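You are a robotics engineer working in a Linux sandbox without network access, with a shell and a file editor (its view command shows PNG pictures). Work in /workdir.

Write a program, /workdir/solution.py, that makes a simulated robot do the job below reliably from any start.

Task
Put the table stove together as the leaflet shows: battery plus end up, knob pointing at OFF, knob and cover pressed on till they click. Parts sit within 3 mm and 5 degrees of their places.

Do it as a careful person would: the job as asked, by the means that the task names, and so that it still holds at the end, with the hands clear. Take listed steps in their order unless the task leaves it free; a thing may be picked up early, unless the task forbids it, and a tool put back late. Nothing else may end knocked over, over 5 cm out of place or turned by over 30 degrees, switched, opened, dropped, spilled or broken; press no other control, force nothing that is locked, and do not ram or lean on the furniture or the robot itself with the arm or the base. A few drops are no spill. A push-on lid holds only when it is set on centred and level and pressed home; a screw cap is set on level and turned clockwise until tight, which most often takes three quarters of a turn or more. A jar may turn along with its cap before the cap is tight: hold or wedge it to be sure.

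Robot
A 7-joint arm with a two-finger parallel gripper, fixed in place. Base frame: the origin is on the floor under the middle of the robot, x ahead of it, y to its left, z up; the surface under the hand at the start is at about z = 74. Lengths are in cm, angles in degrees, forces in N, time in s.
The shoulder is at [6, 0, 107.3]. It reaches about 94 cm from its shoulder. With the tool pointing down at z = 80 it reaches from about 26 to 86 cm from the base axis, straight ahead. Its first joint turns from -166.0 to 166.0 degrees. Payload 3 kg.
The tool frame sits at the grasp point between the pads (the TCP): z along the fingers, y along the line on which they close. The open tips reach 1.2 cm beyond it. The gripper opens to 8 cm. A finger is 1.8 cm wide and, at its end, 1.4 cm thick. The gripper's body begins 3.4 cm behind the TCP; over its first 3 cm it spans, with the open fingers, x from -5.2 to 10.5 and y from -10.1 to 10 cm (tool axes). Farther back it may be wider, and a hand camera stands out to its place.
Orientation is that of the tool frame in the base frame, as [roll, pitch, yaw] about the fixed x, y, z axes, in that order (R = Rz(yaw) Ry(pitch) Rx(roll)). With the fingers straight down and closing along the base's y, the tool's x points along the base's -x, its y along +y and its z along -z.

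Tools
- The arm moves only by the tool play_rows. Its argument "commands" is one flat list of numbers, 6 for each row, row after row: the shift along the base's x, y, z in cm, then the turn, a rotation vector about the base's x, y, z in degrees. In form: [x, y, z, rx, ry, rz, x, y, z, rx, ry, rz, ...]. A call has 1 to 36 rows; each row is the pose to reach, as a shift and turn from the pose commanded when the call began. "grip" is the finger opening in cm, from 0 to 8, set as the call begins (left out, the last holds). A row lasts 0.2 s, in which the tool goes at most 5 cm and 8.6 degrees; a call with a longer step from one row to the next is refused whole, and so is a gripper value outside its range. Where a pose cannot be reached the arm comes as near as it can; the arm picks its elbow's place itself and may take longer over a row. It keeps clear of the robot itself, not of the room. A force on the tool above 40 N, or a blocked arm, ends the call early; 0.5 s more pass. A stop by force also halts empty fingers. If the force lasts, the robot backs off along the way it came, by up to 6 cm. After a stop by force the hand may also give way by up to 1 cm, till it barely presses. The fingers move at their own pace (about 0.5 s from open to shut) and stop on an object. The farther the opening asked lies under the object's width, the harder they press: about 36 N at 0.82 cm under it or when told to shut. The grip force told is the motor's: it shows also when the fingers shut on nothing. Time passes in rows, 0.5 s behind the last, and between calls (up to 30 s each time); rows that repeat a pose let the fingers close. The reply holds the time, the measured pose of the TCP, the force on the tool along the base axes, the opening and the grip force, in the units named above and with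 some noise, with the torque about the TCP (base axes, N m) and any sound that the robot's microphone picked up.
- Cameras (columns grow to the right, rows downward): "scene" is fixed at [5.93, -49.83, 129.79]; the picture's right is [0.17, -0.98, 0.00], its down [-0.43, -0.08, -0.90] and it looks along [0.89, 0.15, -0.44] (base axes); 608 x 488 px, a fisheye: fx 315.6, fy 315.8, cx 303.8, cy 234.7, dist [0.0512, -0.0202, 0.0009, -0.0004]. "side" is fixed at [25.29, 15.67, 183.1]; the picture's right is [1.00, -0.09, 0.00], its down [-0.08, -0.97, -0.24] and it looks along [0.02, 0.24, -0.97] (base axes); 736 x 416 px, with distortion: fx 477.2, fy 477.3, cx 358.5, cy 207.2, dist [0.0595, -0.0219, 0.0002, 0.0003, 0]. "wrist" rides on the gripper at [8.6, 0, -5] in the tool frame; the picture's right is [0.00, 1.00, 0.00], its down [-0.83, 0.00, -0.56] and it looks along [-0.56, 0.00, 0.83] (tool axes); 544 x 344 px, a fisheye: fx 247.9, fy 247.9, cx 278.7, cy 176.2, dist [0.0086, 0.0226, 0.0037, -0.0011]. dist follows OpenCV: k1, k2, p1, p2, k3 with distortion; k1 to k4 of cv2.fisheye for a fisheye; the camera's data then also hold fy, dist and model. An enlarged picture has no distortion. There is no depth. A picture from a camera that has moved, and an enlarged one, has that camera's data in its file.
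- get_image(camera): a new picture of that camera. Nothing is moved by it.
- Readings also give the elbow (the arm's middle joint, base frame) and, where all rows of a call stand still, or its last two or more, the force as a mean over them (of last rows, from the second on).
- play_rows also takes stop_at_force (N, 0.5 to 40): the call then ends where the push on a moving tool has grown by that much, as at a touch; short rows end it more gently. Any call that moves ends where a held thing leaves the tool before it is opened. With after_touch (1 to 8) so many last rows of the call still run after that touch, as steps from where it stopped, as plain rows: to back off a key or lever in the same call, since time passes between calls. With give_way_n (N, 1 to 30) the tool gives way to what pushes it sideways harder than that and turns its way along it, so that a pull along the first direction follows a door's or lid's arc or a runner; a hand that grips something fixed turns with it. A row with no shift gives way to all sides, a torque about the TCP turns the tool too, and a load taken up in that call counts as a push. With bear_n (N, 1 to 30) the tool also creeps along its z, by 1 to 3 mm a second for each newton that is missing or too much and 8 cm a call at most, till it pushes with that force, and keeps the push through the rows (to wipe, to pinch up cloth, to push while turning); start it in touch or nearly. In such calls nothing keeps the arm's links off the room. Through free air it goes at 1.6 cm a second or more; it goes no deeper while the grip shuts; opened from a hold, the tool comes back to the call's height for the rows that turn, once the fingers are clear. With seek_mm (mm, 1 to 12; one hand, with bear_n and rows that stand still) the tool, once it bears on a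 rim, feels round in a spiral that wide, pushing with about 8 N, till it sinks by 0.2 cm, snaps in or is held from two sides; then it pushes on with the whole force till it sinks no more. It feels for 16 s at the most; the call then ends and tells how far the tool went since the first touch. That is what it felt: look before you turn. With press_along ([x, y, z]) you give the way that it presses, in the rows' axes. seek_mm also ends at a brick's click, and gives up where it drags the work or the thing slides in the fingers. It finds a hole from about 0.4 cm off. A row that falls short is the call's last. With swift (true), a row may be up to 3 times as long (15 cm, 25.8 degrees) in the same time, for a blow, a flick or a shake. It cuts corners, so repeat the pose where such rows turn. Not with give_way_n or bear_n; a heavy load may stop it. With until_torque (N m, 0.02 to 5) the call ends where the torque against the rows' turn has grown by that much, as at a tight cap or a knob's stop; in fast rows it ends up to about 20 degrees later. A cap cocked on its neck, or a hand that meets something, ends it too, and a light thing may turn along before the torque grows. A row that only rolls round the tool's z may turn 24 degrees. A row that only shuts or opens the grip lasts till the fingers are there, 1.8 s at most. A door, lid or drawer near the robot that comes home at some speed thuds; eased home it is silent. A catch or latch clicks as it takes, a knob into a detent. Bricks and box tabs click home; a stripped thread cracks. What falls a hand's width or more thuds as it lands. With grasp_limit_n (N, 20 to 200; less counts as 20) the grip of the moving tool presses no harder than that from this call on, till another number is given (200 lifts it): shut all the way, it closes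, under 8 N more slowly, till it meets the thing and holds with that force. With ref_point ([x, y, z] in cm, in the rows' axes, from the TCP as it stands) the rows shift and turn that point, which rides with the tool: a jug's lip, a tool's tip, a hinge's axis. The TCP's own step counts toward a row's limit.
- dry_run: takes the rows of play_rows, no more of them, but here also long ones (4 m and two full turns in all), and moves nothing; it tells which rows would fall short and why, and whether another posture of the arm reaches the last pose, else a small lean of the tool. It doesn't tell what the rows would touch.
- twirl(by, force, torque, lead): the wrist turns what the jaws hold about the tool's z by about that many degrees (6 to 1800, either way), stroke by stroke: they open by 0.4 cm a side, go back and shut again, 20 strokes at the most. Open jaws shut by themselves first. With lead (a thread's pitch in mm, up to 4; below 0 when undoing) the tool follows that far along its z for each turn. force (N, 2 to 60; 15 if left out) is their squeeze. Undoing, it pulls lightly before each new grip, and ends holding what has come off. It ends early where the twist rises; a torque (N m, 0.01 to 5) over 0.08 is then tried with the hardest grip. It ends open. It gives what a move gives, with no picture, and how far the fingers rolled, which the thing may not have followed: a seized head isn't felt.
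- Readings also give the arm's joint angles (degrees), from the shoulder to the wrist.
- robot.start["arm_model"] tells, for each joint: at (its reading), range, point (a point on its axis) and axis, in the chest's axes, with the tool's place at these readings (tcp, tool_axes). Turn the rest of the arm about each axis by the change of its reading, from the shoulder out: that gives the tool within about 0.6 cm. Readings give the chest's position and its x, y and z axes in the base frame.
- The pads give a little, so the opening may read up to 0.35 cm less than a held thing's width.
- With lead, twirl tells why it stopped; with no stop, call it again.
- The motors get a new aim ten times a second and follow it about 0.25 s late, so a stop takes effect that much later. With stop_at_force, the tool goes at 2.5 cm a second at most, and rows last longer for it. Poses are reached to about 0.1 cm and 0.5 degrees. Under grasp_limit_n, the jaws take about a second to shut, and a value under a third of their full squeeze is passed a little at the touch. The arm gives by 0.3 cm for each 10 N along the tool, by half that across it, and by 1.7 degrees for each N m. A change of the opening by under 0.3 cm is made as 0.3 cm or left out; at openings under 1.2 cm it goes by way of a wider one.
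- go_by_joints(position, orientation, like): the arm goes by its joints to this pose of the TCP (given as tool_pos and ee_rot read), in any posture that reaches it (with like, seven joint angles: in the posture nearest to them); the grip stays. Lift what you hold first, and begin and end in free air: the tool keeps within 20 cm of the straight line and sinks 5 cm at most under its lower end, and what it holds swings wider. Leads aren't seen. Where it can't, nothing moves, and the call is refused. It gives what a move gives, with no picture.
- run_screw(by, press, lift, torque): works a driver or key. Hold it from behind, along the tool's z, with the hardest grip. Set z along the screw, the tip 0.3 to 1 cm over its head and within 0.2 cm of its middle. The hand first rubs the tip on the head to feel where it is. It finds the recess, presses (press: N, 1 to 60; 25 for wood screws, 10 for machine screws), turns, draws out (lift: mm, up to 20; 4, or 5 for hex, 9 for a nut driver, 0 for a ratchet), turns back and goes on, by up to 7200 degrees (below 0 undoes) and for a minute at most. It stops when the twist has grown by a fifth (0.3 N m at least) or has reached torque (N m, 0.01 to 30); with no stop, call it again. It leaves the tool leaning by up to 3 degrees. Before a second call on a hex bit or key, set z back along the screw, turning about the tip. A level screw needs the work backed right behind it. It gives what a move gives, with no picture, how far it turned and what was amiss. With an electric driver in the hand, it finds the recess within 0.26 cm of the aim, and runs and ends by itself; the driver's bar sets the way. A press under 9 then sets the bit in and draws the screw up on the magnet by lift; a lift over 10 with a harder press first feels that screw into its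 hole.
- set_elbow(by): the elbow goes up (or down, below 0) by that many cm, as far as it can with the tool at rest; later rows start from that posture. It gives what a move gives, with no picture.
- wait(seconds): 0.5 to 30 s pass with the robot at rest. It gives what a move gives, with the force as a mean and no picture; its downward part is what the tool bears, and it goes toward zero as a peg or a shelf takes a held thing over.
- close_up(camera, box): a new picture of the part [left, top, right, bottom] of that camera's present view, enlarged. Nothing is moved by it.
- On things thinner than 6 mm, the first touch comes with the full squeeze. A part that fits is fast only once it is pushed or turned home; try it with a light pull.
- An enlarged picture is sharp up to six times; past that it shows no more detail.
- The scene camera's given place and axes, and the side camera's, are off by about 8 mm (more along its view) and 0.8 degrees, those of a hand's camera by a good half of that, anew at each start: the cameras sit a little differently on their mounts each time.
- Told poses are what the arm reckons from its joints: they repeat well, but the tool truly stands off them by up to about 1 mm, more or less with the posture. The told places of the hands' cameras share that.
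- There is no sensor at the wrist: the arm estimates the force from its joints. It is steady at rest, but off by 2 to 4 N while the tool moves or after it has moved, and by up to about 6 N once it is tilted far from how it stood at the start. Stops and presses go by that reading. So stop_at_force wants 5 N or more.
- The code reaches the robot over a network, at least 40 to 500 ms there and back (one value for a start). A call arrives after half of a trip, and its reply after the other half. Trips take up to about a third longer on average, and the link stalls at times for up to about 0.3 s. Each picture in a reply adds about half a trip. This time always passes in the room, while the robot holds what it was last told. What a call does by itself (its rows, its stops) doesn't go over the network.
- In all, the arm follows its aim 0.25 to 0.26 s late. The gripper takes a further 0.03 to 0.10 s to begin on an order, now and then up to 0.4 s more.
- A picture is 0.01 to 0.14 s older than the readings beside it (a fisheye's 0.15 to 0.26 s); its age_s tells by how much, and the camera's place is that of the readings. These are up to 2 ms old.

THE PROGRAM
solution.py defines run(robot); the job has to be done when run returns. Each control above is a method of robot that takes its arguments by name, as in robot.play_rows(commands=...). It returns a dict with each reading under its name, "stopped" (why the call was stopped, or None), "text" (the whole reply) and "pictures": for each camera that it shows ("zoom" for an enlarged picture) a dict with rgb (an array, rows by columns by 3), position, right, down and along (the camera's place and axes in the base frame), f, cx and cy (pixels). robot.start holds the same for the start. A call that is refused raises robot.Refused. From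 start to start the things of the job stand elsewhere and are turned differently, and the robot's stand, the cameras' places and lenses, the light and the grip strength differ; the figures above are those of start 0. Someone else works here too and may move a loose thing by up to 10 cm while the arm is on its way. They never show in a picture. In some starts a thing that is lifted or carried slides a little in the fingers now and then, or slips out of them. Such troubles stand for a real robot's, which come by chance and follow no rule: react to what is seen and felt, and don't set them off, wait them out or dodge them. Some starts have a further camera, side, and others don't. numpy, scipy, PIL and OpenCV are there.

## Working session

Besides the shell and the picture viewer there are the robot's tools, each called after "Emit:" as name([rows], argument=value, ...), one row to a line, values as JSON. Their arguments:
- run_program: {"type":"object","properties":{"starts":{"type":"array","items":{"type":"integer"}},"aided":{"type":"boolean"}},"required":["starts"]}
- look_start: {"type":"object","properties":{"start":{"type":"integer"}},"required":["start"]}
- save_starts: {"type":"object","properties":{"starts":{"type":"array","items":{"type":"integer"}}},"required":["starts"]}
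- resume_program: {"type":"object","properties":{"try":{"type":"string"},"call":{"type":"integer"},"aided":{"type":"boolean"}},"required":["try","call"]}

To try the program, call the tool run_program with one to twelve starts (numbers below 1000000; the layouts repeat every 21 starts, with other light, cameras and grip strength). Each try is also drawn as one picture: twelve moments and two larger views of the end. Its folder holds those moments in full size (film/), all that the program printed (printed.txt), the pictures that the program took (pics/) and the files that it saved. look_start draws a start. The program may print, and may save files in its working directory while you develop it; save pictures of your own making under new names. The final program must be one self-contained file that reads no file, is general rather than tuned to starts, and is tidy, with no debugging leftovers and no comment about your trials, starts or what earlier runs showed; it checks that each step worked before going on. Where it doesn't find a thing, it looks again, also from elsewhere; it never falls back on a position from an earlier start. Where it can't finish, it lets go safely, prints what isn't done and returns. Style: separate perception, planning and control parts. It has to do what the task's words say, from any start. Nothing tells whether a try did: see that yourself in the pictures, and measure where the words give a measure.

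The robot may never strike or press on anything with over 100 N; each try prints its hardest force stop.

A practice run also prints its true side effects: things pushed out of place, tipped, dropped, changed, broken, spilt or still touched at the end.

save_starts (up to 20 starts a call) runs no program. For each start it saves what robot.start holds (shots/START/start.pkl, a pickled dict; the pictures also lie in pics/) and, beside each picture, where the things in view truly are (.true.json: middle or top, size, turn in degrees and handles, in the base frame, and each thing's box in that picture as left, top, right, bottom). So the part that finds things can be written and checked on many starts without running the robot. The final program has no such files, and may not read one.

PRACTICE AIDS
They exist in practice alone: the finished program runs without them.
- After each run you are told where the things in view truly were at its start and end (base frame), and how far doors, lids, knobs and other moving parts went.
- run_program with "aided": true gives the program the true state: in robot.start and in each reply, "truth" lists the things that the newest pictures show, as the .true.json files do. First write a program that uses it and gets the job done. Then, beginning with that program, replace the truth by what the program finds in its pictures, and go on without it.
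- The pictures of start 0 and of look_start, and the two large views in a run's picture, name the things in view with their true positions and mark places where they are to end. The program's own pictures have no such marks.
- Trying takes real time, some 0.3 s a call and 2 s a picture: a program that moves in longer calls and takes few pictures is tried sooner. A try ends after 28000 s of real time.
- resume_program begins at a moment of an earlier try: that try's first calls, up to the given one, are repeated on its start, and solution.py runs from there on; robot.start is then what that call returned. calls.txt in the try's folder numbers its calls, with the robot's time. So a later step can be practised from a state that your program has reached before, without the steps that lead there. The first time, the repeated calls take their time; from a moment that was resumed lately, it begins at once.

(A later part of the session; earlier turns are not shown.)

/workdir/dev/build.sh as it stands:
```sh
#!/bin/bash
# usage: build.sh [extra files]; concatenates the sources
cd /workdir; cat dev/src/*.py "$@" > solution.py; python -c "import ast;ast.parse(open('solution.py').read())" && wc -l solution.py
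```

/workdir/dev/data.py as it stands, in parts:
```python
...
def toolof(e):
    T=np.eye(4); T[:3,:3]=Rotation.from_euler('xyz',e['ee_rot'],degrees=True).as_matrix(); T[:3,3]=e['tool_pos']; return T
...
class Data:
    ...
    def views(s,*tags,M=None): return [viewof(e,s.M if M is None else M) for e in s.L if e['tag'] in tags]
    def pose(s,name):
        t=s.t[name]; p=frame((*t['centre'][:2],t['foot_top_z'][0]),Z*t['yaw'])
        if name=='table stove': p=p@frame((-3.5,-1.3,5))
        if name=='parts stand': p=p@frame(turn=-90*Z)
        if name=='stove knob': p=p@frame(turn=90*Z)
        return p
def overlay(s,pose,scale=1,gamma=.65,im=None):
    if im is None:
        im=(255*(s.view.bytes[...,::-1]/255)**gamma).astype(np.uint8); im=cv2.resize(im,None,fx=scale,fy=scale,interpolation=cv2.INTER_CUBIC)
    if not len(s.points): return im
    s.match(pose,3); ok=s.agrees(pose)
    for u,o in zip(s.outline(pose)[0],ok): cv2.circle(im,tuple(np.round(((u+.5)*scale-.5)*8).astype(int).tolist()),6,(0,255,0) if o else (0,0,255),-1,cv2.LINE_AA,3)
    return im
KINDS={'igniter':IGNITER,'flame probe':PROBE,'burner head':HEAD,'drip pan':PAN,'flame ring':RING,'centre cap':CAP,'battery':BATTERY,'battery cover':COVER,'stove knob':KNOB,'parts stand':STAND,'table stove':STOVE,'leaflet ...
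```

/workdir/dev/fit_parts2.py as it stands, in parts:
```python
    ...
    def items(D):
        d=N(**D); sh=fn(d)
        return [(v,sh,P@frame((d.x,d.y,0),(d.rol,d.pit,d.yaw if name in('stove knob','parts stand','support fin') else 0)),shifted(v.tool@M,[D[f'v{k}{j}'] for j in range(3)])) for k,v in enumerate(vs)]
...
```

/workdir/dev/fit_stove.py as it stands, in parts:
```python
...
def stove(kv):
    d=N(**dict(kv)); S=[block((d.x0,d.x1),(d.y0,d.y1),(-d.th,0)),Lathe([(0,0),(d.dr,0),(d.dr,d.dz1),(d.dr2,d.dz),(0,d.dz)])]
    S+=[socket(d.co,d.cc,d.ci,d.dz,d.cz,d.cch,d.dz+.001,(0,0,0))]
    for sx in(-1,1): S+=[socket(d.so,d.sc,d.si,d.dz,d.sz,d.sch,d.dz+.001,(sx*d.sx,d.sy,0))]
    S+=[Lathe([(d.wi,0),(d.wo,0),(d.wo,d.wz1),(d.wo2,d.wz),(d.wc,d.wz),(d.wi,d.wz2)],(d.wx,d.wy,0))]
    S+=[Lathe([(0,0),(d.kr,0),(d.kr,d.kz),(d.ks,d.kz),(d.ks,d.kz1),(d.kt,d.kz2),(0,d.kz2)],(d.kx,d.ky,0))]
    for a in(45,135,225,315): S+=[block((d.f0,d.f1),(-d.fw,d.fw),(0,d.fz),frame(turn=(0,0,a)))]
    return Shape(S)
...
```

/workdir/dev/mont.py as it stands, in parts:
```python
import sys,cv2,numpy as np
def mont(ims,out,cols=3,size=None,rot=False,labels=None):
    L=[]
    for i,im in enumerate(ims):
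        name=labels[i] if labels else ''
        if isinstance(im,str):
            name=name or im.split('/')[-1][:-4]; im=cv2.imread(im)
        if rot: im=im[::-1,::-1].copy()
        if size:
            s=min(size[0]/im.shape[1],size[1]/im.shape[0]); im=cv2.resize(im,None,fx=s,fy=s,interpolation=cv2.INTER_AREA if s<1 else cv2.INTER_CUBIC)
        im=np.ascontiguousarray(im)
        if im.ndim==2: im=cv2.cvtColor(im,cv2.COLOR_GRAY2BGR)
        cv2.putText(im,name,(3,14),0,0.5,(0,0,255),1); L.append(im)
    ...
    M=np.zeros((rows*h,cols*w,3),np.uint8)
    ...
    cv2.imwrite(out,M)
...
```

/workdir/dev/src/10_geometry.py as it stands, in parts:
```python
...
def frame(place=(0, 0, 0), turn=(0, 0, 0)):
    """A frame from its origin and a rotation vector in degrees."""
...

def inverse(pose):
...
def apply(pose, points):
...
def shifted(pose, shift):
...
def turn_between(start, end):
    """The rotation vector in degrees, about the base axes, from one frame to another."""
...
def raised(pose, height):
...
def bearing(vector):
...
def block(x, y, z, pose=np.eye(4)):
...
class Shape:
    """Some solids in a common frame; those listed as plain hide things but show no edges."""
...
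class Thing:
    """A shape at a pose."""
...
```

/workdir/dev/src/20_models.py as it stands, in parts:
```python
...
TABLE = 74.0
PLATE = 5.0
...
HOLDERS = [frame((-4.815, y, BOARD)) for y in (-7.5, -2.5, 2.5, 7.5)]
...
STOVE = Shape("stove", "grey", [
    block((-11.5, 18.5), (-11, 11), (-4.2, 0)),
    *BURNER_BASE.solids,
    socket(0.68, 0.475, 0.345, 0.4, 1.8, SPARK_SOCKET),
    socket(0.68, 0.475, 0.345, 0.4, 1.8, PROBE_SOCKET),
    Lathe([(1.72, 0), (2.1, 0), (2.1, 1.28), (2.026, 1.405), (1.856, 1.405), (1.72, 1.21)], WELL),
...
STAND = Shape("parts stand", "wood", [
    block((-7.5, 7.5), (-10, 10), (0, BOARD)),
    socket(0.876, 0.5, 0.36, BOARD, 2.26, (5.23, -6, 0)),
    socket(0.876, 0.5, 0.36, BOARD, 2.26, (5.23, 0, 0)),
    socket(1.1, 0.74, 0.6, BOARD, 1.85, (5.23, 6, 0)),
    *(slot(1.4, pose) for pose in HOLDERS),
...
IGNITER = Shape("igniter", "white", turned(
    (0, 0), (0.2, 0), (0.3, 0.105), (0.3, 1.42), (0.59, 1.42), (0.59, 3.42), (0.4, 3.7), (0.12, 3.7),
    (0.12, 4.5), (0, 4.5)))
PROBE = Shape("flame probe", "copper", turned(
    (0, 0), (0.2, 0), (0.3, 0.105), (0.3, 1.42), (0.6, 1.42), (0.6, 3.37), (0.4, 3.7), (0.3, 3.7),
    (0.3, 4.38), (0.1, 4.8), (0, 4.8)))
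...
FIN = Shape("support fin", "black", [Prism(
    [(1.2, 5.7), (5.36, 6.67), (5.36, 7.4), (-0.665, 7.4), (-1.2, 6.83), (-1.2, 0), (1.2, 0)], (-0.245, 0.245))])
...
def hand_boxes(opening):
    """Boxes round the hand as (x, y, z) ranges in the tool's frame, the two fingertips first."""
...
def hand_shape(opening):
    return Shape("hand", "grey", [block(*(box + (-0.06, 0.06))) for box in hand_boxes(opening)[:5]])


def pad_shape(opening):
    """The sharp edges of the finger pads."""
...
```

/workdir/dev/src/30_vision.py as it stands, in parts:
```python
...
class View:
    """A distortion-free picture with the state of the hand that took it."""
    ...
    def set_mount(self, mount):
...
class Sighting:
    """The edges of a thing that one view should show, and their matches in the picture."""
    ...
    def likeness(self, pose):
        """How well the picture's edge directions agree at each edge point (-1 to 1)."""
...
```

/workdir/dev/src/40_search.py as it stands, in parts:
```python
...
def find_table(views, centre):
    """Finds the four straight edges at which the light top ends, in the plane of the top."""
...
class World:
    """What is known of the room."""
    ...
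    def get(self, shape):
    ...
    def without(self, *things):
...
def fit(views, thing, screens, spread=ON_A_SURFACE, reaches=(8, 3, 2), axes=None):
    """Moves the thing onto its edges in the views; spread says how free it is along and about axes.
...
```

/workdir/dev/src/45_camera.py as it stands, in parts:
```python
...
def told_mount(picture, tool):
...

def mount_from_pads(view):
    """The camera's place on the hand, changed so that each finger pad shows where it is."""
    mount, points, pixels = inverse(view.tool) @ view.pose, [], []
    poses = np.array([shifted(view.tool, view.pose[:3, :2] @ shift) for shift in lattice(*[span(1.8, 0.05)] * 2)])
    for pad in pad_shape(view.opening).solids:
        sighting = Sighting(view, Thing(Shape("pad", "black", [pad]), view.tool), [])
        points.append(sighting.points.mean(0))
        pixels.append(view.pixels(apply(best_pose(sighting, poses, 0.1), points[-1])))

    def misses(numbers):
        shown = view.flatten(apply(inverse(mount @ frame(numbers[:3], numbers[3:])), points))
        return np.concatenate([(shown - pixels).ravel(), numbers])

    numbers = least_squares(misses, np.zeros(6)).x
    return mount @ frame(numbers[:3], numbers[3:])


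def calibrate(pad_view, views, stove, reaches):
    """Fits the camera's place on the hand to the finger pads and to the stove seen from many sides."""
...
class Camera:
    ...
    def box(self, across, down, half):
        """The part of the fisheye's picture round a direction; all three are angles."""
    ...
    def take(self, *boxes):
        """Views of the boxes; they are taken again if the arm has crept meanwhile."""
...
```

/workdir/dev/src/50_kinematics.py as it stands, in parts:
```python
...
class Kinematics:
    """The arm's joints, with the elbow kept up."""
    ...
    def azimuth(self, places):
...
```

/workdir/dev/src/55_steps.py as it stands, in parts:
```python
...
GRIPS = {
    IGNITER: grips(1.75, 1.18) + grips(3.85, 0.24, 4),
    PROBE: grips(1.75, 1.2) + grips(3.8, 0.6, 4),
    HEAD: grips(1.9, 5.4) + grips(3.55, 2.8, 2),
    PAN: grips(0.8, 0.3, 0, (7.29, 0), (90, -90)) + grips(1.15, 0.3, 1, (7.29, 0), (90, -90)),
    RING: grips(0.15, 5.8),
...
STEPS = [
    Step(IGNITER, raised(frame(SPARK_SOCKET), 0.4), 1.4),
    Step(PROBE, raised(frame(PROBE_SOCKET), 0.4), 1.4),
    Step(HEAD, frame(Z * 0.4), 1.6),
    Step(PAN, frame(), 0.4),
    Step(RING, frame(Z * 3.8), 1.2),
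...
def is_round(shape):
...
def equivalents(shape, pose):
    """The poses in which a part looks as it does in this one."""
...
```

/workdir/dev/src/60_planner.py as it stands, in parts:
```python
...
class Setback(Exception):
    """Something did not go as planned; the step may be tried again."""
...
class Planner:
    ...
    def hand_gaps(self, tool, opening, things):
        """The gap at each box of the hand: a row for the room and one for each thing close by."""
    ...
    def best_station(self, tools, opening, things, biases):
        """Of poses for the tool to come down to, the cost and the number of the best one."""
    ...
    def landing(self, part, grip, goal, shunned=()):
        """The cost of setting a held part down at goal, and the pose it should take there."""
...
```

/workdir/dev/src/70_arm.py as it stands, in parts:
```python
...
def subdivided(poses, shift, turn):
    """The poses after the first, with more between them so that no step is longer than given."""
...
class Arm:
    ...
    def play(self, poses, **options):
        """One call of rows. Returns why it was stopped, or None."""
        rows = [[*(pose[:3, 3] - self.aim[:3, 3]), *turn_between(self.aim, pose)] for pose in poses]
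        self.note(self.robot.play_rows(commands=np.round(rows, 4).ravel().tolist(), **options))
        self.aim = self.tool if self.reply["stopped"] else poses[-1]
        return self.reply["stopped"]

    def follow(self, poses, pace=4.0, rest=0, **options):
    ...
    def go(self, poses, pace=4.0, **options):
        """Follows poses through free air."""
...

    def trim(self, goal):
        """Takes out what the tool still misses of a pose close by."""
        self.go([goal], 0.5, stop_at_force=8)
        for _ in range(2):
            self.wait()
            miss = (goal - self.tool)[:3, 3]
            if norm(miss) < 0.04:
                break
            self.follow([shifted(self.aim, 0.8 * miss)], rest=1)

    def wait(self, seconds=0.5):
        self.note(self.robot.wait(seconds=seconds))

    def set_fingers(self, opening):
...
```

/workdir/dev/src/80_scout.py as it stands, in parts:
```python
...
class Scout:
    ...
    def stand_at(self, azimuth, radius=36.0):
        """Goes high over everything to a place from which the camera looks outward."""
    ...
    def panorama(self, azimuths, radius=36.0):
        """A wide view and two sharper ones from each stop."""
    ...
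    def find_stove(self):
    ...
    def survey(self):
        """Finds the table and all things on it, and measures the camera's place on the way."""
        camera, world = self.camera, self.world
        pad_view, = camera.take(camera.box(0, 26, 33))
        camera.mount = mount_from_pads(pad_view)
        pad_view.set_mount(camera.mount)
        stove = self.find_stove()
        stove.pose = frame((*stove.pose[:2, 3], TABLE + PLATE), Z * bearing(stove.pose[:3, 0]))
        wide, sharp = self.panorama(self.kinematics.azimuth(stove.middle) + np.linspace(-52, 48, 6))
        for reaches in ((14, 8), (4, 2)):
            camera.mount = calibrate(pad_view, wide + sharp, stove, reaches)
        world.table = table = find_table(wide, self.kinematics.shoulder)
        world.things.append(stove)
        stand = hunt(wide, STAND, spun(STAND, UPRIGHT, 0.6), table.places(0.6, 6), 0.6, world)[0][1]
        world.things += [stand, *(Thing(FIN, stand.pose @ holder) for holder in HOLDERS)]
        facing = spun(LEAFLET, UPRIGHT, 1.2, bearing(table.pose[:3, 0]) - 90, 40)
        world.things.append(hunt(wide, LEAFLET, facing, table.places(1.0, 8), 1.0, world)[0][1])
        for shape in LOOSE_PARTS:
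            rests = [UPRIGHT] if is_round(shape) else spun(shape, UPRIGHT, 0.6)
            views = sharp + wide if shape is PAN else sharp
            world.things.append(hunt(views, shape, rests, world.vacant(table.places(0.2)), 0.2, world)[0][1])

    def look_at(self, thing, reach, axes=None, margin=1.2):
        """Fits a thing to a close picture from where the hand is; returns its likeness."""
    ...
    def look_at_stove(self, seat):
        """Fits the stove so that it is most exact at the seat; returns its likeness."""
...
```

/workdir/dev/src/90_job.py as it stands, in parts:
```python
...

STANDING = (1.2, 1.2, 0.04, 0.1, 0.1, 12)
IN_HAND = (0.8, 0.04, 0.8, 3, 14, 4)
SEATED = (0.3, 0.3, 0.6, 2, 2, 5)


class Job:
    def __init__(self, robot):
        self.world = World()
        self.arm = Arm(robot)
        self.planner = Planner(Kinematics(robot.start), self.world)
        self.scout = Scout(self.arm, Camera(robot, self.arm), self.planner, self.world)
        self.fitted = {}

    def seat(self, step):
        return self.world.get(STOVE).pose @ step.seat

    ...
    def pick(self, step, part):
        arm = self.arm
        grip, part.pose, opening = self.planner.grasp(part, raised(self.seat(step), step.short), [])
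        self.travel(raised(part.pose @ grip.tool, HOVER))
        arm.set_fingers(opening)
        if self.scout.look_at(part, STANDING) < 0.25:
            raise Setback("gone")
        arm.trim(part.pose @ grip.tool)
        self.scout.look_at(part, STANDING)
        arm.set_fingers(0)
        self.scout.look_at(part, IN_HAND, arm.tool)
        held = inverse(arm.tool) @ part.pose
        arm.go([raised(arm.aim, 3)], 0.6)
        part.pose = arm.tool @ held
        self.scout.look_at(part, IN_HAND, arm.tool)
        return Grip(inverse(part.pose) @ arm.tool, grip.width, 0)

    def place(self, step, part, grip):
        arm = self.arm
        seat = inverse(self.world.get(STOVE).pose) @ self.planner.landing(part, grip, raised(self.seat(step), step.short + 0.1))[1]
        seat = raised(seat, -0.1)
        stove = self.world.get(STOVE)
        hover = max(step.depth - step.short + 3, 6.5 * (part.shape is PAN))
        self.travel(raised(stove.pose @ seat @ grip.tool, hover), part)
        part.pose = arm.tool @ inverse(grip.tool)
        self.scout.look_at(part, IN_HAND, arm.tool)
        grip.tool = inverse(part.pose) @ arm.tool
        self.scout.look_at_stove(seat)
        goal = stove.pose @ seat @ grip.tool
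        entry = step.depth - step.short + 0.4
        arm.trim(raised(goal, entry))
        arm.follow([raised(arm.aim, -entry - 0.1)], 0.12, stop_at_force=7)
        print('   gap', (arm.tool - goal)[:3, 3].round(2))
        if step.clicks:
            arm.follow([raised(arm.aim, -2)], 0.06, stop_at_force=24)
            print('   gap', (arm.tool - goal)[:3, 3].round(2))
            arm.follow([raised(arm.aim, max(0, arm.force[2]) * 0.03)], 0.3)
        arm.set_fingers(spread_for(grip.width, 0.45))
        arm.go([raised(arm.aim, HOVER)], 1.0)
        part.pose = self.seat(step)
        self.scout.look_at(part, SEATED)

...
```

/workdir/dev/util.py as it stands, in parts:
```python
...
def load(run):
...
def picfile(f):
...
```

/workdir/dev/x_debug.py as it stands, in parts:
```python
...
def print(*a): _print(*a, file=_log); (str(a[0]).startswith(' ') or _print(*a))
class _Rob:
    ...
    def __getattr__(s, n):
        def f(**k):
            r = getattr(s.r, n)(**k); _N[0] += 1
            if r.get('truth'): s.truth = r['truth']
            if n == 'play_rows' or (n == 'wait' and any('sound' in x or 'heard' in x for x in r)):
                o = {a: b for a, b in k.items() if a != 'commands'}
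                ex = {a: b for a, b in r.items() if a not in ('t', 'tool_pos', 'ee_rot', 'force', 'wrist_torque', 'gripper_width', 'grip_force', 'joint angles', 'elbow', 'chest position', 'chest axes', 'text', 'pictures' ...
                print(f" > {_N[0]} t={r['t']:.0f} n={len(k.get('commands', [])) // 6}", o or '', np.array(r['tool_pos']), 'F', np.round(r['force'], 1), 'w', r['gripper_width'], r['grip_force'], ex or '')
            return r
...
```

```bash
cd /workdir/dev && cat > t_cal.py <<'E'
from data import *
O=[]
for i in range(21):
    t=time.time(); D=Data(i); P=D.pose('table stove'); Mt=told_mount(picfile(f'/workdir/runs/{D.run}/pics/000_wrist.png'),toolof(D.start))
    W=D.views('wide',M=Mt); w=W[0]
    F=View(dict(rgb=np.mean([x.bytes for x in W],0),f=w.focal,cx=w.centre[0]+.5,cy=w.centre[1]+.5),w.tool,8.0,Mt)
    for _ in range(2): M1=mount_from_pads(F); F.set_mount(M1)
    V=D.views('wide','near','far',M=M1); st=Thing(STOVE,shifted(P,(.3,-.2,0)))
    calibrate(F,V,st,(14,8)); M2=calibrate(F,V,st,(4,2)); P2=st.pose; M3=D.M
    d=M2@inverse(M3); O.append([*(M1@inverse(M3))[:3,3],*d[:3,3],*(apply(d,Z*8)-Z*8),*turn_between(M3,M2),*(P2-P)[:3,3], Sighting(F,Thing(pad_shape(8.0),F.tool),[]).likeness(F.tool).mean(), fit(V,st,[])])
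O=np.array(O); print(O.mean(0),O.std(0),abs(O).max(0),O.min(0)[-2:],sep='\n'); print(time.time()-t)
E
python t_cal.py
```

```text
[ 0.024 -0.008 -0.01   0.004 -0.001 -0.001 -0.006 -0.003 -0.001  0.013 -0.071  0.048  0.06   0.033  0.018  0.926  0.813]
[0.017 0.01  0.016 0.016 0.003 0.006 0.021 0.006 0.006 0.035 0.057 0.048 0.051 0.058 0.048 0.021 0.034]
[0.051 0.026 0.038 0.049 0.007 0.011 0.072 0.013 0.011 0.075 0.162 0.146 0.155 0.119 0.092 0.95  0.853]
[0.862 0.708]
2.1566641330718994
```

```bash
cd /workdir/dev && cat >> data.py <<'E'
SHAPES={s.name:s for s in list(KINDS.values())+[FIN]}
def looks(run):
    L=[]
    with open(glob.glob(f'/workdir/runs/{run}*/looks.pkl')[0],'rb') as f:
        while True:
            try: L.append(pickle.load(f))
            except EOFError: break
    return L
def lviews(l,M=None): return [View(dict(rgb=cv2.imdecode(v['png'],1),f=v['f'],cx=v['cx'],cy=v['cy']),v['tool'],v['opening'],v['mount'] if M is None else M) for v in l['views']]
def lscreens(l): return [Thing(SHAPES[n],p) for n,p in l['screens']]
E
cat > t.py <<'E'
from data import *
D=Data(0); L=looks('014'); fs=[]
for l in L:
    print(l['n'],l['name'],round(l['r'],2),l['views'][0]['opening'],round(l['views'][0]['f']))
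    if l['n'] in (50,53,56,93,119,122,125):
        v=lviews(l,D.M)[0]; im=(255*(v.bytes[...,::-1]/255)**.65).astype(np.uint8)
        s=Sighting(v,v.hand,[]); im=overlay(s,v.tool,im=im); f=f'/workdir/tmp/h{l["n"]}.png'; cv2.imwrite(f,im); fs.append(f)
os.system('python mont.py /workdir/tmp/m.png 3 500 0 '+' '.join(fs))
E
python t.py; tail -n +61 ../runs/014_start0/trace.txt | sed 's/{"joints[^}]*}//' | cut -c1-200
```

```text
5 stove 0.88 8.0 298
44 igniter 0.48 2.96 1647
50 igniter 0.45 2.96 714
53 igniter 0.06 1.12 710
56 igniter 0.16 1.12 705
59 igniter 0.11 1.12 808
62 stove 0.53 1.12 298
72 igniter 0.13 2.08 1887
76 flame probe 0.76 2.4 1848
85 flame probe 0.47 2.4 832
88 flame probe 0.29 0.48 832
93 flame probe 0.39 0.48 668
96 flame probe 0.49 0.48 842
99 stove 0.84 0.48 298
109 flame probe 0.79 1.48 1796
113 burner head 0.6 7.24 990
120 burner head 0.86 7.24 506
123 burner head 0.19 5.32 514
128 burner head 0.19 5.32 470
131 burner head 0.18 5.32 467
134 stove 0.81 5.32 298
 > 116 t=172 n=2  [ 5.15 51.18 77.11] F [-0.1  0.4  0.9] w 7.24 0.2 
 > 118 t=175 n=2  [ 5.15 51.19 77.03] F [-0.6 -0.7  0.2] w 7.24 0.1 
  L 120 burner head 0.86 moved(tool) [-0.08  0.    0.08] [-0.  0.  0.] err [ 0.15  0.33 -0.13] yaw 6.0 tilt 0 0.0
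 > 121 t=178 n=4 {'grip': 0} [ 5.15 51.17 77.03] F [-1.9 -0.9 -0.2] w 5.32 35.5 
  L 123 burner head 0.19 moved(tool) [ 0.76  0.04 -0.36] [-0.5  2.7 -2.6] err [ 0.06 -0.41  0.23] yaw 6.0 tilt 1 2.8
 > 124 t=181 n=9  [ 5.14 51.17 80.03] F [-1.2 -0.7 -1.6] w 5.32 36.0 
  L 128 burner head 0.19 moved(tool) [ 0.    0.01 -0.02] [-0.2 -0.1 -0. ] err [ 0.05 -0.32  0.15] yaw 6.0 tilt 1 2.7
 > 129 t=187 n=15  [29.02 42.14 86.56] F [-1.7 -0.2 -1.4] w 5.32 36.2 
  L 131 burner head 0.18 moved(tool) [ 0.48 -0.02 -0.77] [-0.9 14.  -3. ] err [-0.2  -0.19  0.82] yaw -60.0 tilt 3 14.1
  L 134 stove 0.81 moved(tool) [ 0.05 -0.24 -0.07] [-0.   0.  -0.1] err [ 0.3  -0.08 -0.19] yaw -52.0 tilt 0 0.1
 > 135 t=192 n=10 {'stop_at_force': 8} [29.05 41.93 84.05] F [-2.  -1.5  0.2] w 5.32 36.0 {'stopped': "stopped in row 8: the force on the tool changed by as much as was asked; the commanded pose now l
```

View /workdir/tmp/m.png

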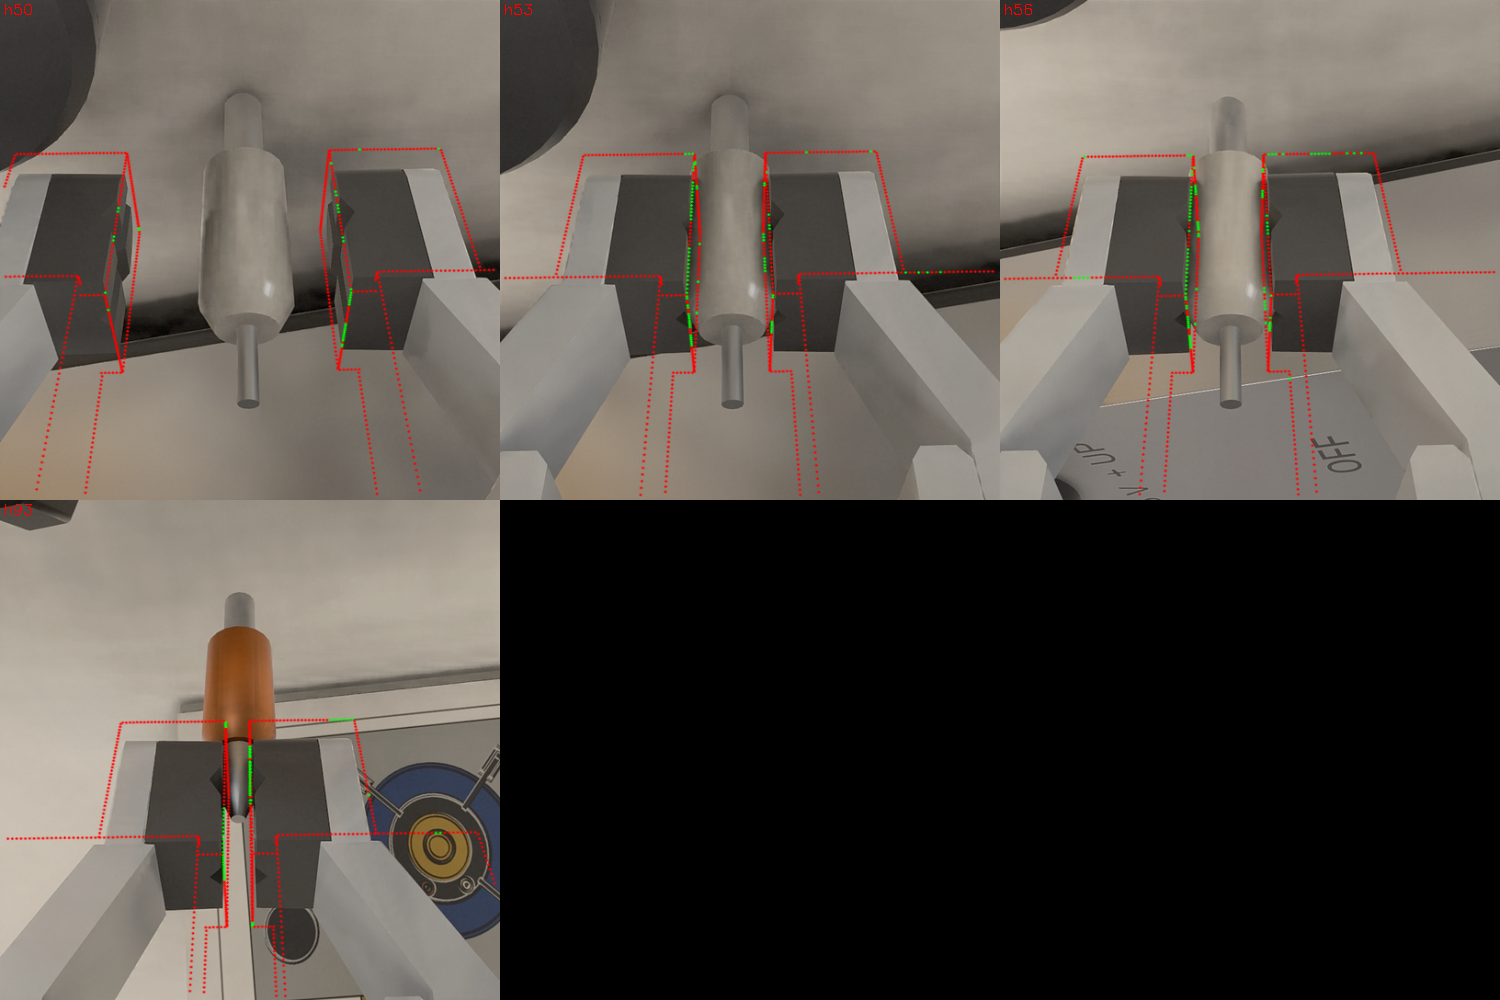

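```bash
cd /workdir/dev && python - <<'E'
def sub(f,a,b):
    s=open(f).read(); assert a in s,(f,a); open(f,'w').write(s.replace(a,b,1))
sub('src/20_models.py','''    return Shape("hand", "grey", [block(*(box + (-0.06, 0.06))) for box in hand_boxes(opening)[:5]])''',
'''    """What the hand hides; the outline of a held part still shows between the pads."""
    return Shape("hand", "grey", [block(*box) for box in hand_boxes(opening + 0.15)[:5]])''')
sub('src/45_camera.py','''def mount_from_pads(view):''','''def overlaid(views):
    """The mean of views of the same box: the hand stays sharp in it while the room fades."""
    first = views[0]
    picture = dict(zip(("cx", "cy"), first.centre + 0.5), f=first.focal, rgb=np.mean([v.bytes for v in views], 0))
    return View(picture, first.tool, first.opening, inverse(first.tool) @ first.pose)


def mount_from_pads(view):''')
s=open('src/80_scout.py').read()
a=s.index('        pad_view, = camera'); b=s.index('        world.table = table')
s=s[:a]+'''        stove = self.find_stove()
        tool = self.arm.tool
        wide, sharp = self.panorama(self.kinematics.azimuth(stove.middle) + np.linspace(-52, 48, 6))
        pad_view = overlaid(wide)
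        for _ in range(2):
            mount = mount_from_pads(pad_view)
            for view in [pad_view, *wide, *sharp]:
                view.set_mount(mount)
        pose = tool @ mount @ inverse(tool @ camera.mount) @ stove.pose
        stove.pose = frame((*pose[:2, 3], TABLE + PLATE), Z * bearing(pose[:3, 0]))
        for reaches in ((14, 8), (4, 2)):
            camera.mount = calibrate(pad_view, wide + sharp, stove, reaches)
        fit(wide + sharp, stove, [])
'''+s[b:]
open('src/80_scout.py','w').write(s)
sub('x_debug.py',"and 'mean' not in a}","and 'mean' not in a and 'joints allow' not in a}")
E
cat > t.py <<'E'
from data import *
D=Data(0); W=World(); W.table=find_table(D.views('wide'),np.array([6.,0,0]))
W.things=[Thing(k,D.pose(n)) for n,k in KINDS.items()]; W.things+=[Thing(FIN,W.get(STAND).pose@h) for h in HOLDERS]
P=Planner(Kinematics(D.start),W); W.get(IGNITER).pose=W.get(STOVE).pose@STEPS[0].seat
part=W.get(PROBE); goal=W.get(STOVE).pose@STEPS[1].seat
for g in GRIPS[PROBE][:9]:
    print(g.cost,P.landing(part,g,goal)[0],P.best_station([p@g.tool for p in equivalents(PROBE,part.pose)],3,W.without(part),0))
g=GRIPS[PROBE][0]
for p in equivalents(PROBE,goal)[:12]: print(P.hand_gaps(p@g.tool,2.1,W.without(part)).min(0))
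E
python t.py
```

```text
0.0 0.211923803450695 (1000.0, 0)
0.4 0.21338326061825685 (np.float64(1.127957347356722), np.int64(12))
0.4 0.1678920540708637 (1000.0, 0)
0.8 0.21338003410300815 (1000.0, 0)
0.8 0.14210332818086738 (1000.0, 0)
1.2 0.21338003410300815 (1000.0, 0)
1.2 0.2393319557347127 (1000.0, 0)
1.6 0.21345825720263423 (1000.0, 0)
4.0 0.011619965896991857 (np.float64(0.34552397565185544), np.int64(12))
[0.517 0.15  2.227 2.05  2.265 3.456 4.777 4.683 5.45  8.95 ]
[0.526 0.153 1.815 2.05  2.2   3.451 4.695 4.778 5.45  8.95 ]
[0.509 0.54  1.403 2.086 2.036 3.45  4.464 5.064 5.45  8.95 ]
[0.526 0.511 0.836 2.215 1.871 3.45  4.186 5.518 5.453 8.95 ]
[0.497 0.517 0.248 2.351 1.85  3.45  3.96  6.189 5.501 8.95 ]
[0.336 0.526 0.    2.354 1.85  3.45  3.811 6.23  5.558 8.95 ]
[0.436 0.509 0.    2.348 1.85  3.45  3.759 6.34  5.582 8.95 ]
[0.232 0.526 0.    2.354 1.85  3.45  3.708 6.37  5.627 8.95 ]
[0.15  0.517 0.248 2.351 1.85  3.45  3.576 6.37  5.756 8.95 ]
[0.15  0.511 0.836 2.348 1.871 3.45  3.418 6.407 5.955 8.95 ]
[0.15  0.54  1.403 2.36  2.036 3.45  3.35  7.014 6.197 8.95 ]
[0.15  0.511 1.815 2.348 2.2   3.451 3.35  6.767 6.366 8.95 ]
```

```bash
cd /workdir && grep -h "stopped" runs/014_start0/trace.txt | cut -c100-600; grep -rhi "stopped in\|stop" runs/00*/printed.txt | cut -c1-500 | head
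```

```text
: "stopped in row 15: the force on the tool changed by as much as was asked; the commanded pose now lies on the row's line, as far along as the tool got", "joints allow a turn about the tool's z of": [180.0, -220.0], 'stopped in row 15': "the force on the tool changed by as much as was asked; the commanded pose now lies on the row's line, as far along as the tool got"}
': "stopped in row 8: the force on the tool changed by as much as was asked; the commanded pose now lies on the row's line, as far along as the tool got", "joints allow a turn about the tool's z of": [130.0, -280.0], 'stopped in row 8': "the force on the tool changed by as much as was asked; the commanded pose now lies on the row's line, as far along as the tool got"}
{'stopped': None, '1.83 times; it has an f, cx and cy of its own': '', 'truth': [{'name': 'table stove', 'centre': [31.5, 39.6, 77.5], 'size': [30.0, 24.6, 7.0], 'yaw': -52.0, 'tilt': 0, 'foot_top_z': [74.0, 81.0]}, {'name': 'igniter', 'centre': [40.1, 20.7, 76.2], 'size': [1.2, 1.2, 4.5], 'yaw': 52.0, 'tilt': 0, 'foot_top_z': [74.0, 78.5]}, {'name': 'flame probe', 'centre': [63.6, 33.1, 76.4], 'size': [1.2, 1.2, 4.8], 'yaw': -123.0, 'tilt': 0, 'foot_top_z': [74.0, 78.8]}, {'name': 'burner head'
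{'stopped': None, 't': 2.5, 'tool_pos': [47.99, 41.93, 101.03], 'ee_rot': [-179.9, 24.9, -139.2], 'force': [-2.9, -0.6, -1.3], 'wrist_torque': [0.23, -0.3, -0.22], 'gripper_width': 8.0, 'grip_force': 0.0, 'joint angles': [42.7, 3.7, 2.1, 132.8, -5.8, 18.7, 9.0], 'elbow': [13.29, 7.2, 138.29], "joints allow a turn about the tool's z of": [110.0, -220.0], 'chest position': [-0.01, -0.03, 107.3], 'chest axes': [[1.0, 0.0, 0.0001], [0.0, 1.0, 0.0001], [-0.0001, -0.0001, 1.0]], 'truth': [{'name': 'ta
{'stopped': None, 'text': 'would fall short: row 1, 2 (row 1: the arm is stretched; short by 24.4 cm and 0.0 degrees; another posture of the arm reaches the last pose)', 'would fall short': 'row 1, 2 (row 1: the arm is stretched; short by 24.4 cm and 0.0 degrees; another posture of the arm reaches the last pose)', 'pictures': {}}
```

```bash
cd /workdir/dev && python - <<'E'
def sub(f,a,b):
    s=open(f).read(); assert a in s,(f,a); open(f,'w').write(s.replace(a,b,1))
sub('src/70_arm.py','''        self.aim = self.tool if self.reply["stopped"] else poses[-1]
        return self.reply["stopped"]
''','''        self.aim = self.stop_on([self.aim, *poses]) if self.reply["stopped"] else poses[-1]
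        return self.reply["stopped"]

    def stop_on(self, path):
        """The commanded pose after a stop: on the path, as far along as the tool got."""
        poses = np.array(subdivided(path, 0.04, 0.2))
        gaps = norm((poses - self.tool) * (10, 10, 10, 1), axis=(1, 2))
        return poses[gaps.argmin()] if gaps.min() < 0.8 else self.tool
''')
s=open('src/70_arm.py').read()
a=s.index('    def trim'); b=s.index('    def wait')
s=s[:a]+'''    def close_in(self, goal):
        """Goes gently to a pose close by, and takes out what the tool then still misses of it."""
        self.go([goal], 0.5, stop_at_force=8)
        miss = (goal - self.tool)[:3, 3]
        if norm(miss) > 0.1:
            self.aim = shifted(self.aim, -0.6 * miss)
            self.go([goal])

'''+s[b:]
open('src/70_arm.py','w').write(s)
s=open('src/90_job.py').read().replace('arm.trim','arm.close_in').replace('look_at(part, STANDING)','look_at(part, standing_play(part.shape))')
s=s.replace('''STANDING = (1.2, 1.2, 0.04, 0.1, 0.1, 12)
''','').replace('''

class Job:''','''

def standing_play(shape):
    return 1.2, 1.2, 0.04, 0.1, 0.1, 0.01 if is_round(shape) else 12


class Job:''')
s=s.replace('''        arm.set_fingers(0)
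''','''        arm.set_fingers(0)
        part.pose = shifted(part.pose, arm.tool[:3, 1] * (inverse(part.pose @ grip.tool) @ arm.tool)[1, 3])
''')
s=s.replace("SEATED = (0.3, 0.3, 0.6, 2, 2, 5)","SEATED = (0.3, 0.3, 0.6, 2, 2, 3)")
open('src/90_job.py','w').write(s)
E
./build.sh dev/x_debug.py
```

```text
1490 solution.py
```

Emit:
run_program(starts=[0], aided=true)

```text
start 0: the program crashed; ended at 123 s after 82 calls; force stops 0; side effects: none; picture: runs/015_start0/film.png
truly, at the start (base frame, cm): table stove middle [31.5, 39.6, 77.5], turned -52.0 degrees; igniter middle [40.1, 20.7, 76.2], turned 52.0 degrees; flame probe middle [63.6, 33.1, 76.4], turned -123.0 degrees; burner head middle [5.0, 50.9, 76.3], turned 6.0 degrees; flame ring middle [4.3, 68.2, 74.7], turned 175.0 degrees; centre cap middle [51.3, 7.6, 75.2], turned -39.0 degrees; drip pan middle [18.7, 63.3, 75.0], turned -43.0 degrees; support fin middle [54.7, 29.9, 78.7], turned 45.0 degrees; support fin middle [58.3, 26.3, 78.7], turned 45.0 degrees; support fin middle [61.8, 22.8, 78.7], turned 45.0 degrees; support fin middle [65.4, 19.3, 78.7], turned 45.0 degrees; battery middle [15.5, 83.0, 77.1], turned -170.0 degrees; battery cover middle [45.3, 18.4, 75.4], turned 140.0 degrees; stove knob middle [40.2, 13.5, 75.4], turned -111.0 degrees; parts stand middle [58.2, 22.7, 75.2], turned -45.0 degrees; leaflet middle [63.8, 57.0, 87.3], turned -49.0 degrees
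truly, at the end (base frame, cm): table stove middle [36.4, 45.2, 77.5], turned -52.0 degrees; igniter middle [30.0, 45.1, 81.7], turned 14.0 degrees; flame probe middle [64.4, 30.2, 74.6], turned -161.0 degrees; burner head middle [5.0, 50.9, 76.3], turned 6.0 degrees; flame ring middle [4.3, 68.2, 74.7], turned 175.0 degrees; centre cap middle [51.3, 7.6, 75.2], turned -39.0 degrees; drip pan middle [18.7, 63.3, 75.0], turned -43.0 degrees; support fin middle [54.7, 29.9, 78.7], turned 45.0 degrees; support fin middle [58.3, 26.3, 78.7], turned 45.0 degrees; support fin middle [61.8, 22.8, 78.7], turned 45.0 degrees; support fin middle [65.4, 19.3, 78.7], turned 45.0 degrees; battery middle [15.5, 83.0, 77.1], turned -170.0 degrees; battery cover middle [45.3, 18.4, 75.4], turned 140.0 degrees; stove knob middle [40.2, 13.5, 75.4], turned -111.0 degrees; parts stand middle [58.2, 22.7, 75.2], turned -45.0 degrees; leaflet middle [63.8, 57.0, 87.3], turned -49.0 degrees
Traceback (most recent call last):
  File "solution.py", line 1490, in run
    _R.append(_Rob(robot)); t = _time.time(); _run(_R[0]); print(f'real {_time.time() - t:.0f}s cpu {_time.process_time():.0f}s')
                                              ~~~~^^^^^^^
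  File "solution.py", line 1439, in run
    Job(robot).run()
    ~~~~~~~~~~~~~~^^
  File "solution.py", line 1434, in run
    self.place(step, part, self.pick(step, part))
                           ~~~~~~~~~^^^^^^^^^^^^
  File "solution.py", line 1400, in pick
    arm.go([raised(arm.aim, 3)], 0.6)
    ~~~~~~^^^^^^^^^^^^^^^^^^^^^^^^^^^
  File "solution.py", line 1260, in go
    raise Setback(f"the arm did not get through ({stopped or 'it fell short'})")
<run_path>.Setback: the arm did not get through (stopped in row 9: the held thing left the tool; the commanded pose is now the measured one)
```

```bash
cd /workdir && cut -c1-200 runs/015_start0/trace.txt; python dev/mont.py tmp/m.png 5 320 0 runs/015_start0/ov/*
```

```text
 > 1 t=3 n=12  [ 32.3   24.53 112.  ] F [-1.6 -0.2 -1.2] w 8.0 0.0 
  L 3 stove 0.89 moved(tool) [-0.05  0.04  0.15] [ 0.4  0.  -0.8] err [-0.02 -0.46 -0.12] yaw -52.0 tilt 0 0.5
 > 4 t=8 n=13  [ 41.86   3.06 111.99] F [-1.   0.9  0.5] w 8.0 0.1 
 > 13 t=13 n=9  [ 38.64  15.16 111.97] F [-0.6 -0.1 -0.1] w 8.0 0.0 
 > 18 t=17 n=9  [ 31.46  25.38 112.  ] F [ 0.1 -0.3 -0.7] w 8.0 0.0 
 > 23 t=21 n=9  [ 21.23  32.63 111.97] F [-1.   0.4  0.7] w 8.0 0.0 
 > 32 t=26 n=9  [  9.15  35.81 112.  ] F [-1.  -0.4  0.3] w 8.0 0.1 
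 > 37 t=29 n=9  [ -3.26  34.79 111.99] F [-0.7 -1.  -0.5] w 8.0 0.2 
  L 45 stove 0.85 moved(tool) [ 0.    0.01 -0.03] [-0.1 -0.   0. ] err [ 0.07  0.02 -0.02] yaw -52.0 tilt 0 0.1
  T survey 49.3s
  G igniter cost 0.0 w 1.18 open 3.0 roll -89 pitch -0 (0.4s)
 > 46 t=67 n=22  [40.19 20.59 85.  ] F [-0.3 -1.1 -0.1] w 8.0 0.0 
 > 47 t=68 n=4  [40.18 20.61 85.  ] F [-0.1 -1.3 -0.1] w 8.0 0.0 
 > 48 t=70 n=4 {'grip': 2.98} [40.18 20.61 85.  ] F [-0.1 -1.3 -0.1] w 2.96 0.0 
  L 50 igniter 0.54 moved(tool) [-0.08  0.05  0.  ] [-0. -0.  0.] err [-0.01 -0.03  0.05] yaw 52.0 tilt 0 0.0
 > 51 t=76 n=20 {'stop_at_force': 8} [40.12 20.7  76.98] F [0.1 0.1 1.2] w 2.96 0.0 
  L 53 igniter 0.69 moved(tool) [ 0.01 -0.   -0.01] [ 0.  0. -0.] err [-0.   -0.04  0.06] yaw 52.0 tilt 0 0.0
 > 54 t=79 n=4 {'grip': 0} [40.12 20.7  76.98] F [0.1 0.  1.2] w 1.12 36.2 
  L 56 igniter 0.61 moved(tool) [ 0.01  0.   -0.01] [-0.  0.  0.] err [ 0.03 -0.03 -0.03] yaw 52.0 tilt 0 0.0
 > 57 t=82 n=9  [40.07 20.66 79.93] F [-0.6 -0.7 -0.6] w 1.12 36.3 
  L 59 igniter 0.65 moved(tool) [-0.  0.  0.] [-0.  0. -0.] err [-0.02 -0.07  0.02] yaw 52.0 tilt 0 0.1
 > 60 t=88 n=18  [29.95 45.05 86.79] F [-0.8  0.  -0.3] w 1.12 36.1 
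  L 62 igniter 0.65 moved(tool) [ 0.01 -0.01  0.01] [ 0.1  0.  -0. ] err [ 0.05  0.02 -0.03] yaw 14.0 tilt 0 0.3
  L 65 stove 0.01 moved(tool) [-0.04 -0.04 -0.01] [0.  0.  0.1] err [-4.79 -5.56 -0.01] yaw -52.0 tilt 0 0.1
 > 66 t=93 n=9 {'stop_at_force': 8} [30.07 45.04 84.15] F [-1.1  0.1 -0.1] w 1.12 36.1 
 > 67 t=97 n=16 {'stop_at_force': 7} [30.06 45.08 82.36] F [-0.7 -1.7  1.8] w 1.12 35.9 
   gap [0.05 0.01 0.  ]
 > 68 t=99 n=4 {'grip': 2.08} [30.06 45.06 82.28] F [-1.2 -0.3 -0.1] w 2.08 0.0 
 > 69 t=102 n=12  [30.02 45.06 90.26] F [ 1.  -0.7 -0.1] w 2.08 0.1 
  L 71 igniter 0.82 moved(tool) [ 0.03 -0.04 -0.13] [ 0.  -0.4  0. ] err [ 0.04 -0.11  0.08] yaw 14.0 tilt 0 0.4
  G flame probe cost 0.4 w 1.2 open 3.0 roll -15 pitch -10 (1.8s)
 > 72 t=109 n=18  [63.77 33.01 85.02] F [-1.  0.  0.] w 2.08 0.1 
 > 73 t=110 n=4 {'grip': 3.0} [63.77 33.01 85.02] F [-1.   0.   0.1] w 3.0 0.0 
  L 75 flame probe 0.75 moved(tool) [0.08 0.08 0.02] [ 0. -0.  0.] err [ 0.08 -0.09 -0.01] yaw -123.0 tilt 0 0.0
 > 76 t=116 n=20 {'stop_at_force': 8} [63.69 32.99 77.08] F [-0.9 -0.4 -0.3] w 3.0 0.1 
  L 78 flame probe 0.74 moved(tool) [-0.    0.02 -0.01] [0. 0. 0.] err [ 0.07 -0.07 -0.  ] yaw -123.0 tilt 0 0.0
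 > 79 t=119 n=4 {'grip': 0} [63.69 32.99 77.08] F [-0.9 -0.4 -0.3] w 1.12 36.4 
  L 81 flame probe 0.65 moved(tool) [ 0.02  0.   -0.01] [-0.1 -0.  -0. ] err [-0.02 -0.02  0.02] yaw -123.0 tilt 0 0.1
 > 82 t=123 n=9  [63.7  32.96 80.11] F [-0.5 -0.1 -0.6] w 0.0 28.3 {'stopped': 'stopped in row 9: the held thing left the tool; the commanded pose is now the measured one', 'stopped in row 9': 'the he
```

View /workdir/tmp/m.png

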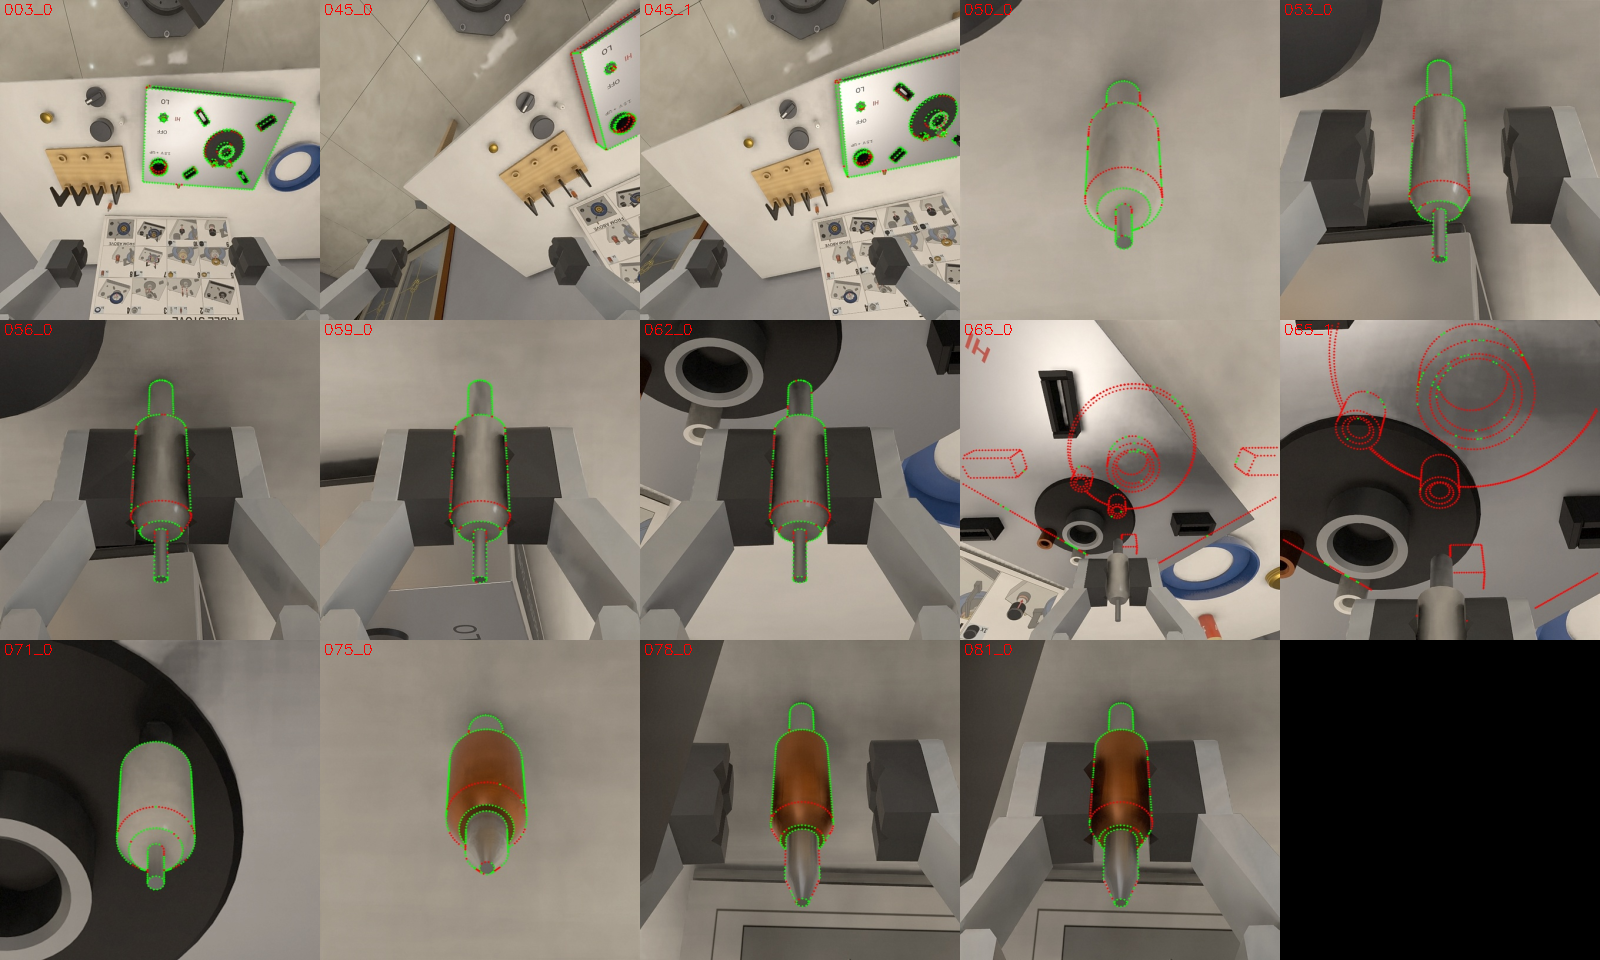

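```bash
cd /workdir/dev && python - <<'E'
def sub(f,a,b):
    s=open(f).read(); assert a in s,(f,a); open(f,'w').write(s.replace(a,b,1))
sub('src/70_arm.py','''        self.aim = self.stop_on([self.aim, *poses]) if self.reply["stopped"] else poses[-1]
        return self.reply["stopped"]
''','''        stopped = self.reply["stopped"]
        if not stopped:
            self.aim = poses[-1]
        else:
            self.aim = self.stop_on([self.aim, *poses]) if "row's line" in stopped else self.tool
        return stopped
''')
s=open('src/90_job.py').read()
s=s.replace('''        self.scout.look_at_stove(seat)
''','''        if self.scout.look_at_stove(seat) < 0.3:
            t = next(t for t in _R[0].truth if t['name'] == 'table stove'); print('STOVE MOVED', part.shape.name)
            stove.pose = frame((*t['centre'][:2], 79), Z * t['yaw']) @ frame((-3.5, -1.3, 0))
            for s, p in self.fitted.items(): p.pose = self.seat(s)
            return self.place(step, part, grip)
''')
s=s.replace('''            raise Setback("gone")''','''            self.scout.stand_at(self.planner.kinematics.azimuth(part.middle)); self.scout.camera.take(self.scout.camera.box(0,-4,37))
            t = min([t for t in _R[0].truth if t['name'].endswith(part.shape.name)], key=lambda t: norm(t['centre'] - part.middle)); print('MOVED', part.shape.name, t['centre'] - part.middle)
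            if norm(t['centre'] - part.middle) < 1: raise Setback('gone')
            part.pose = shifted(part.pose, (t['centre'] - part.middle) * (1, 1, 0))
            return self.pick(step, part)''')
s=s.replace('''            self.place(step, part, self.pick(step, part))
''','''            try: self.place(step, part, self.pick(step, part))
            except Setback as e:
                print('SETBACK', part.shape.name, e); self.arm.set_fingers(min(8,self.arm.opening+1.5)); self.arm.go([raised(self.arm.aim, 8)]); part.pose = self.seat(step)
''')
open('src/90_job.py','w').write(s)
sub('x_debug.py',"and 'joints allow' not in a}","and 'joints allow' not in a and 'stopped in' not in a}\n                if 'stopped' in ex: ex['stopped'] = ex['stopped'].replace('the force on the tool changed by as much as was asked', 'FORCE').replace(\"the commanded pose now lies on the row's line, as far along as the tool got\", 'LINE').replace('stopped in ', '')")
E
./build.sh dev/x_debug.py
```

```text
1505 solution.py
```

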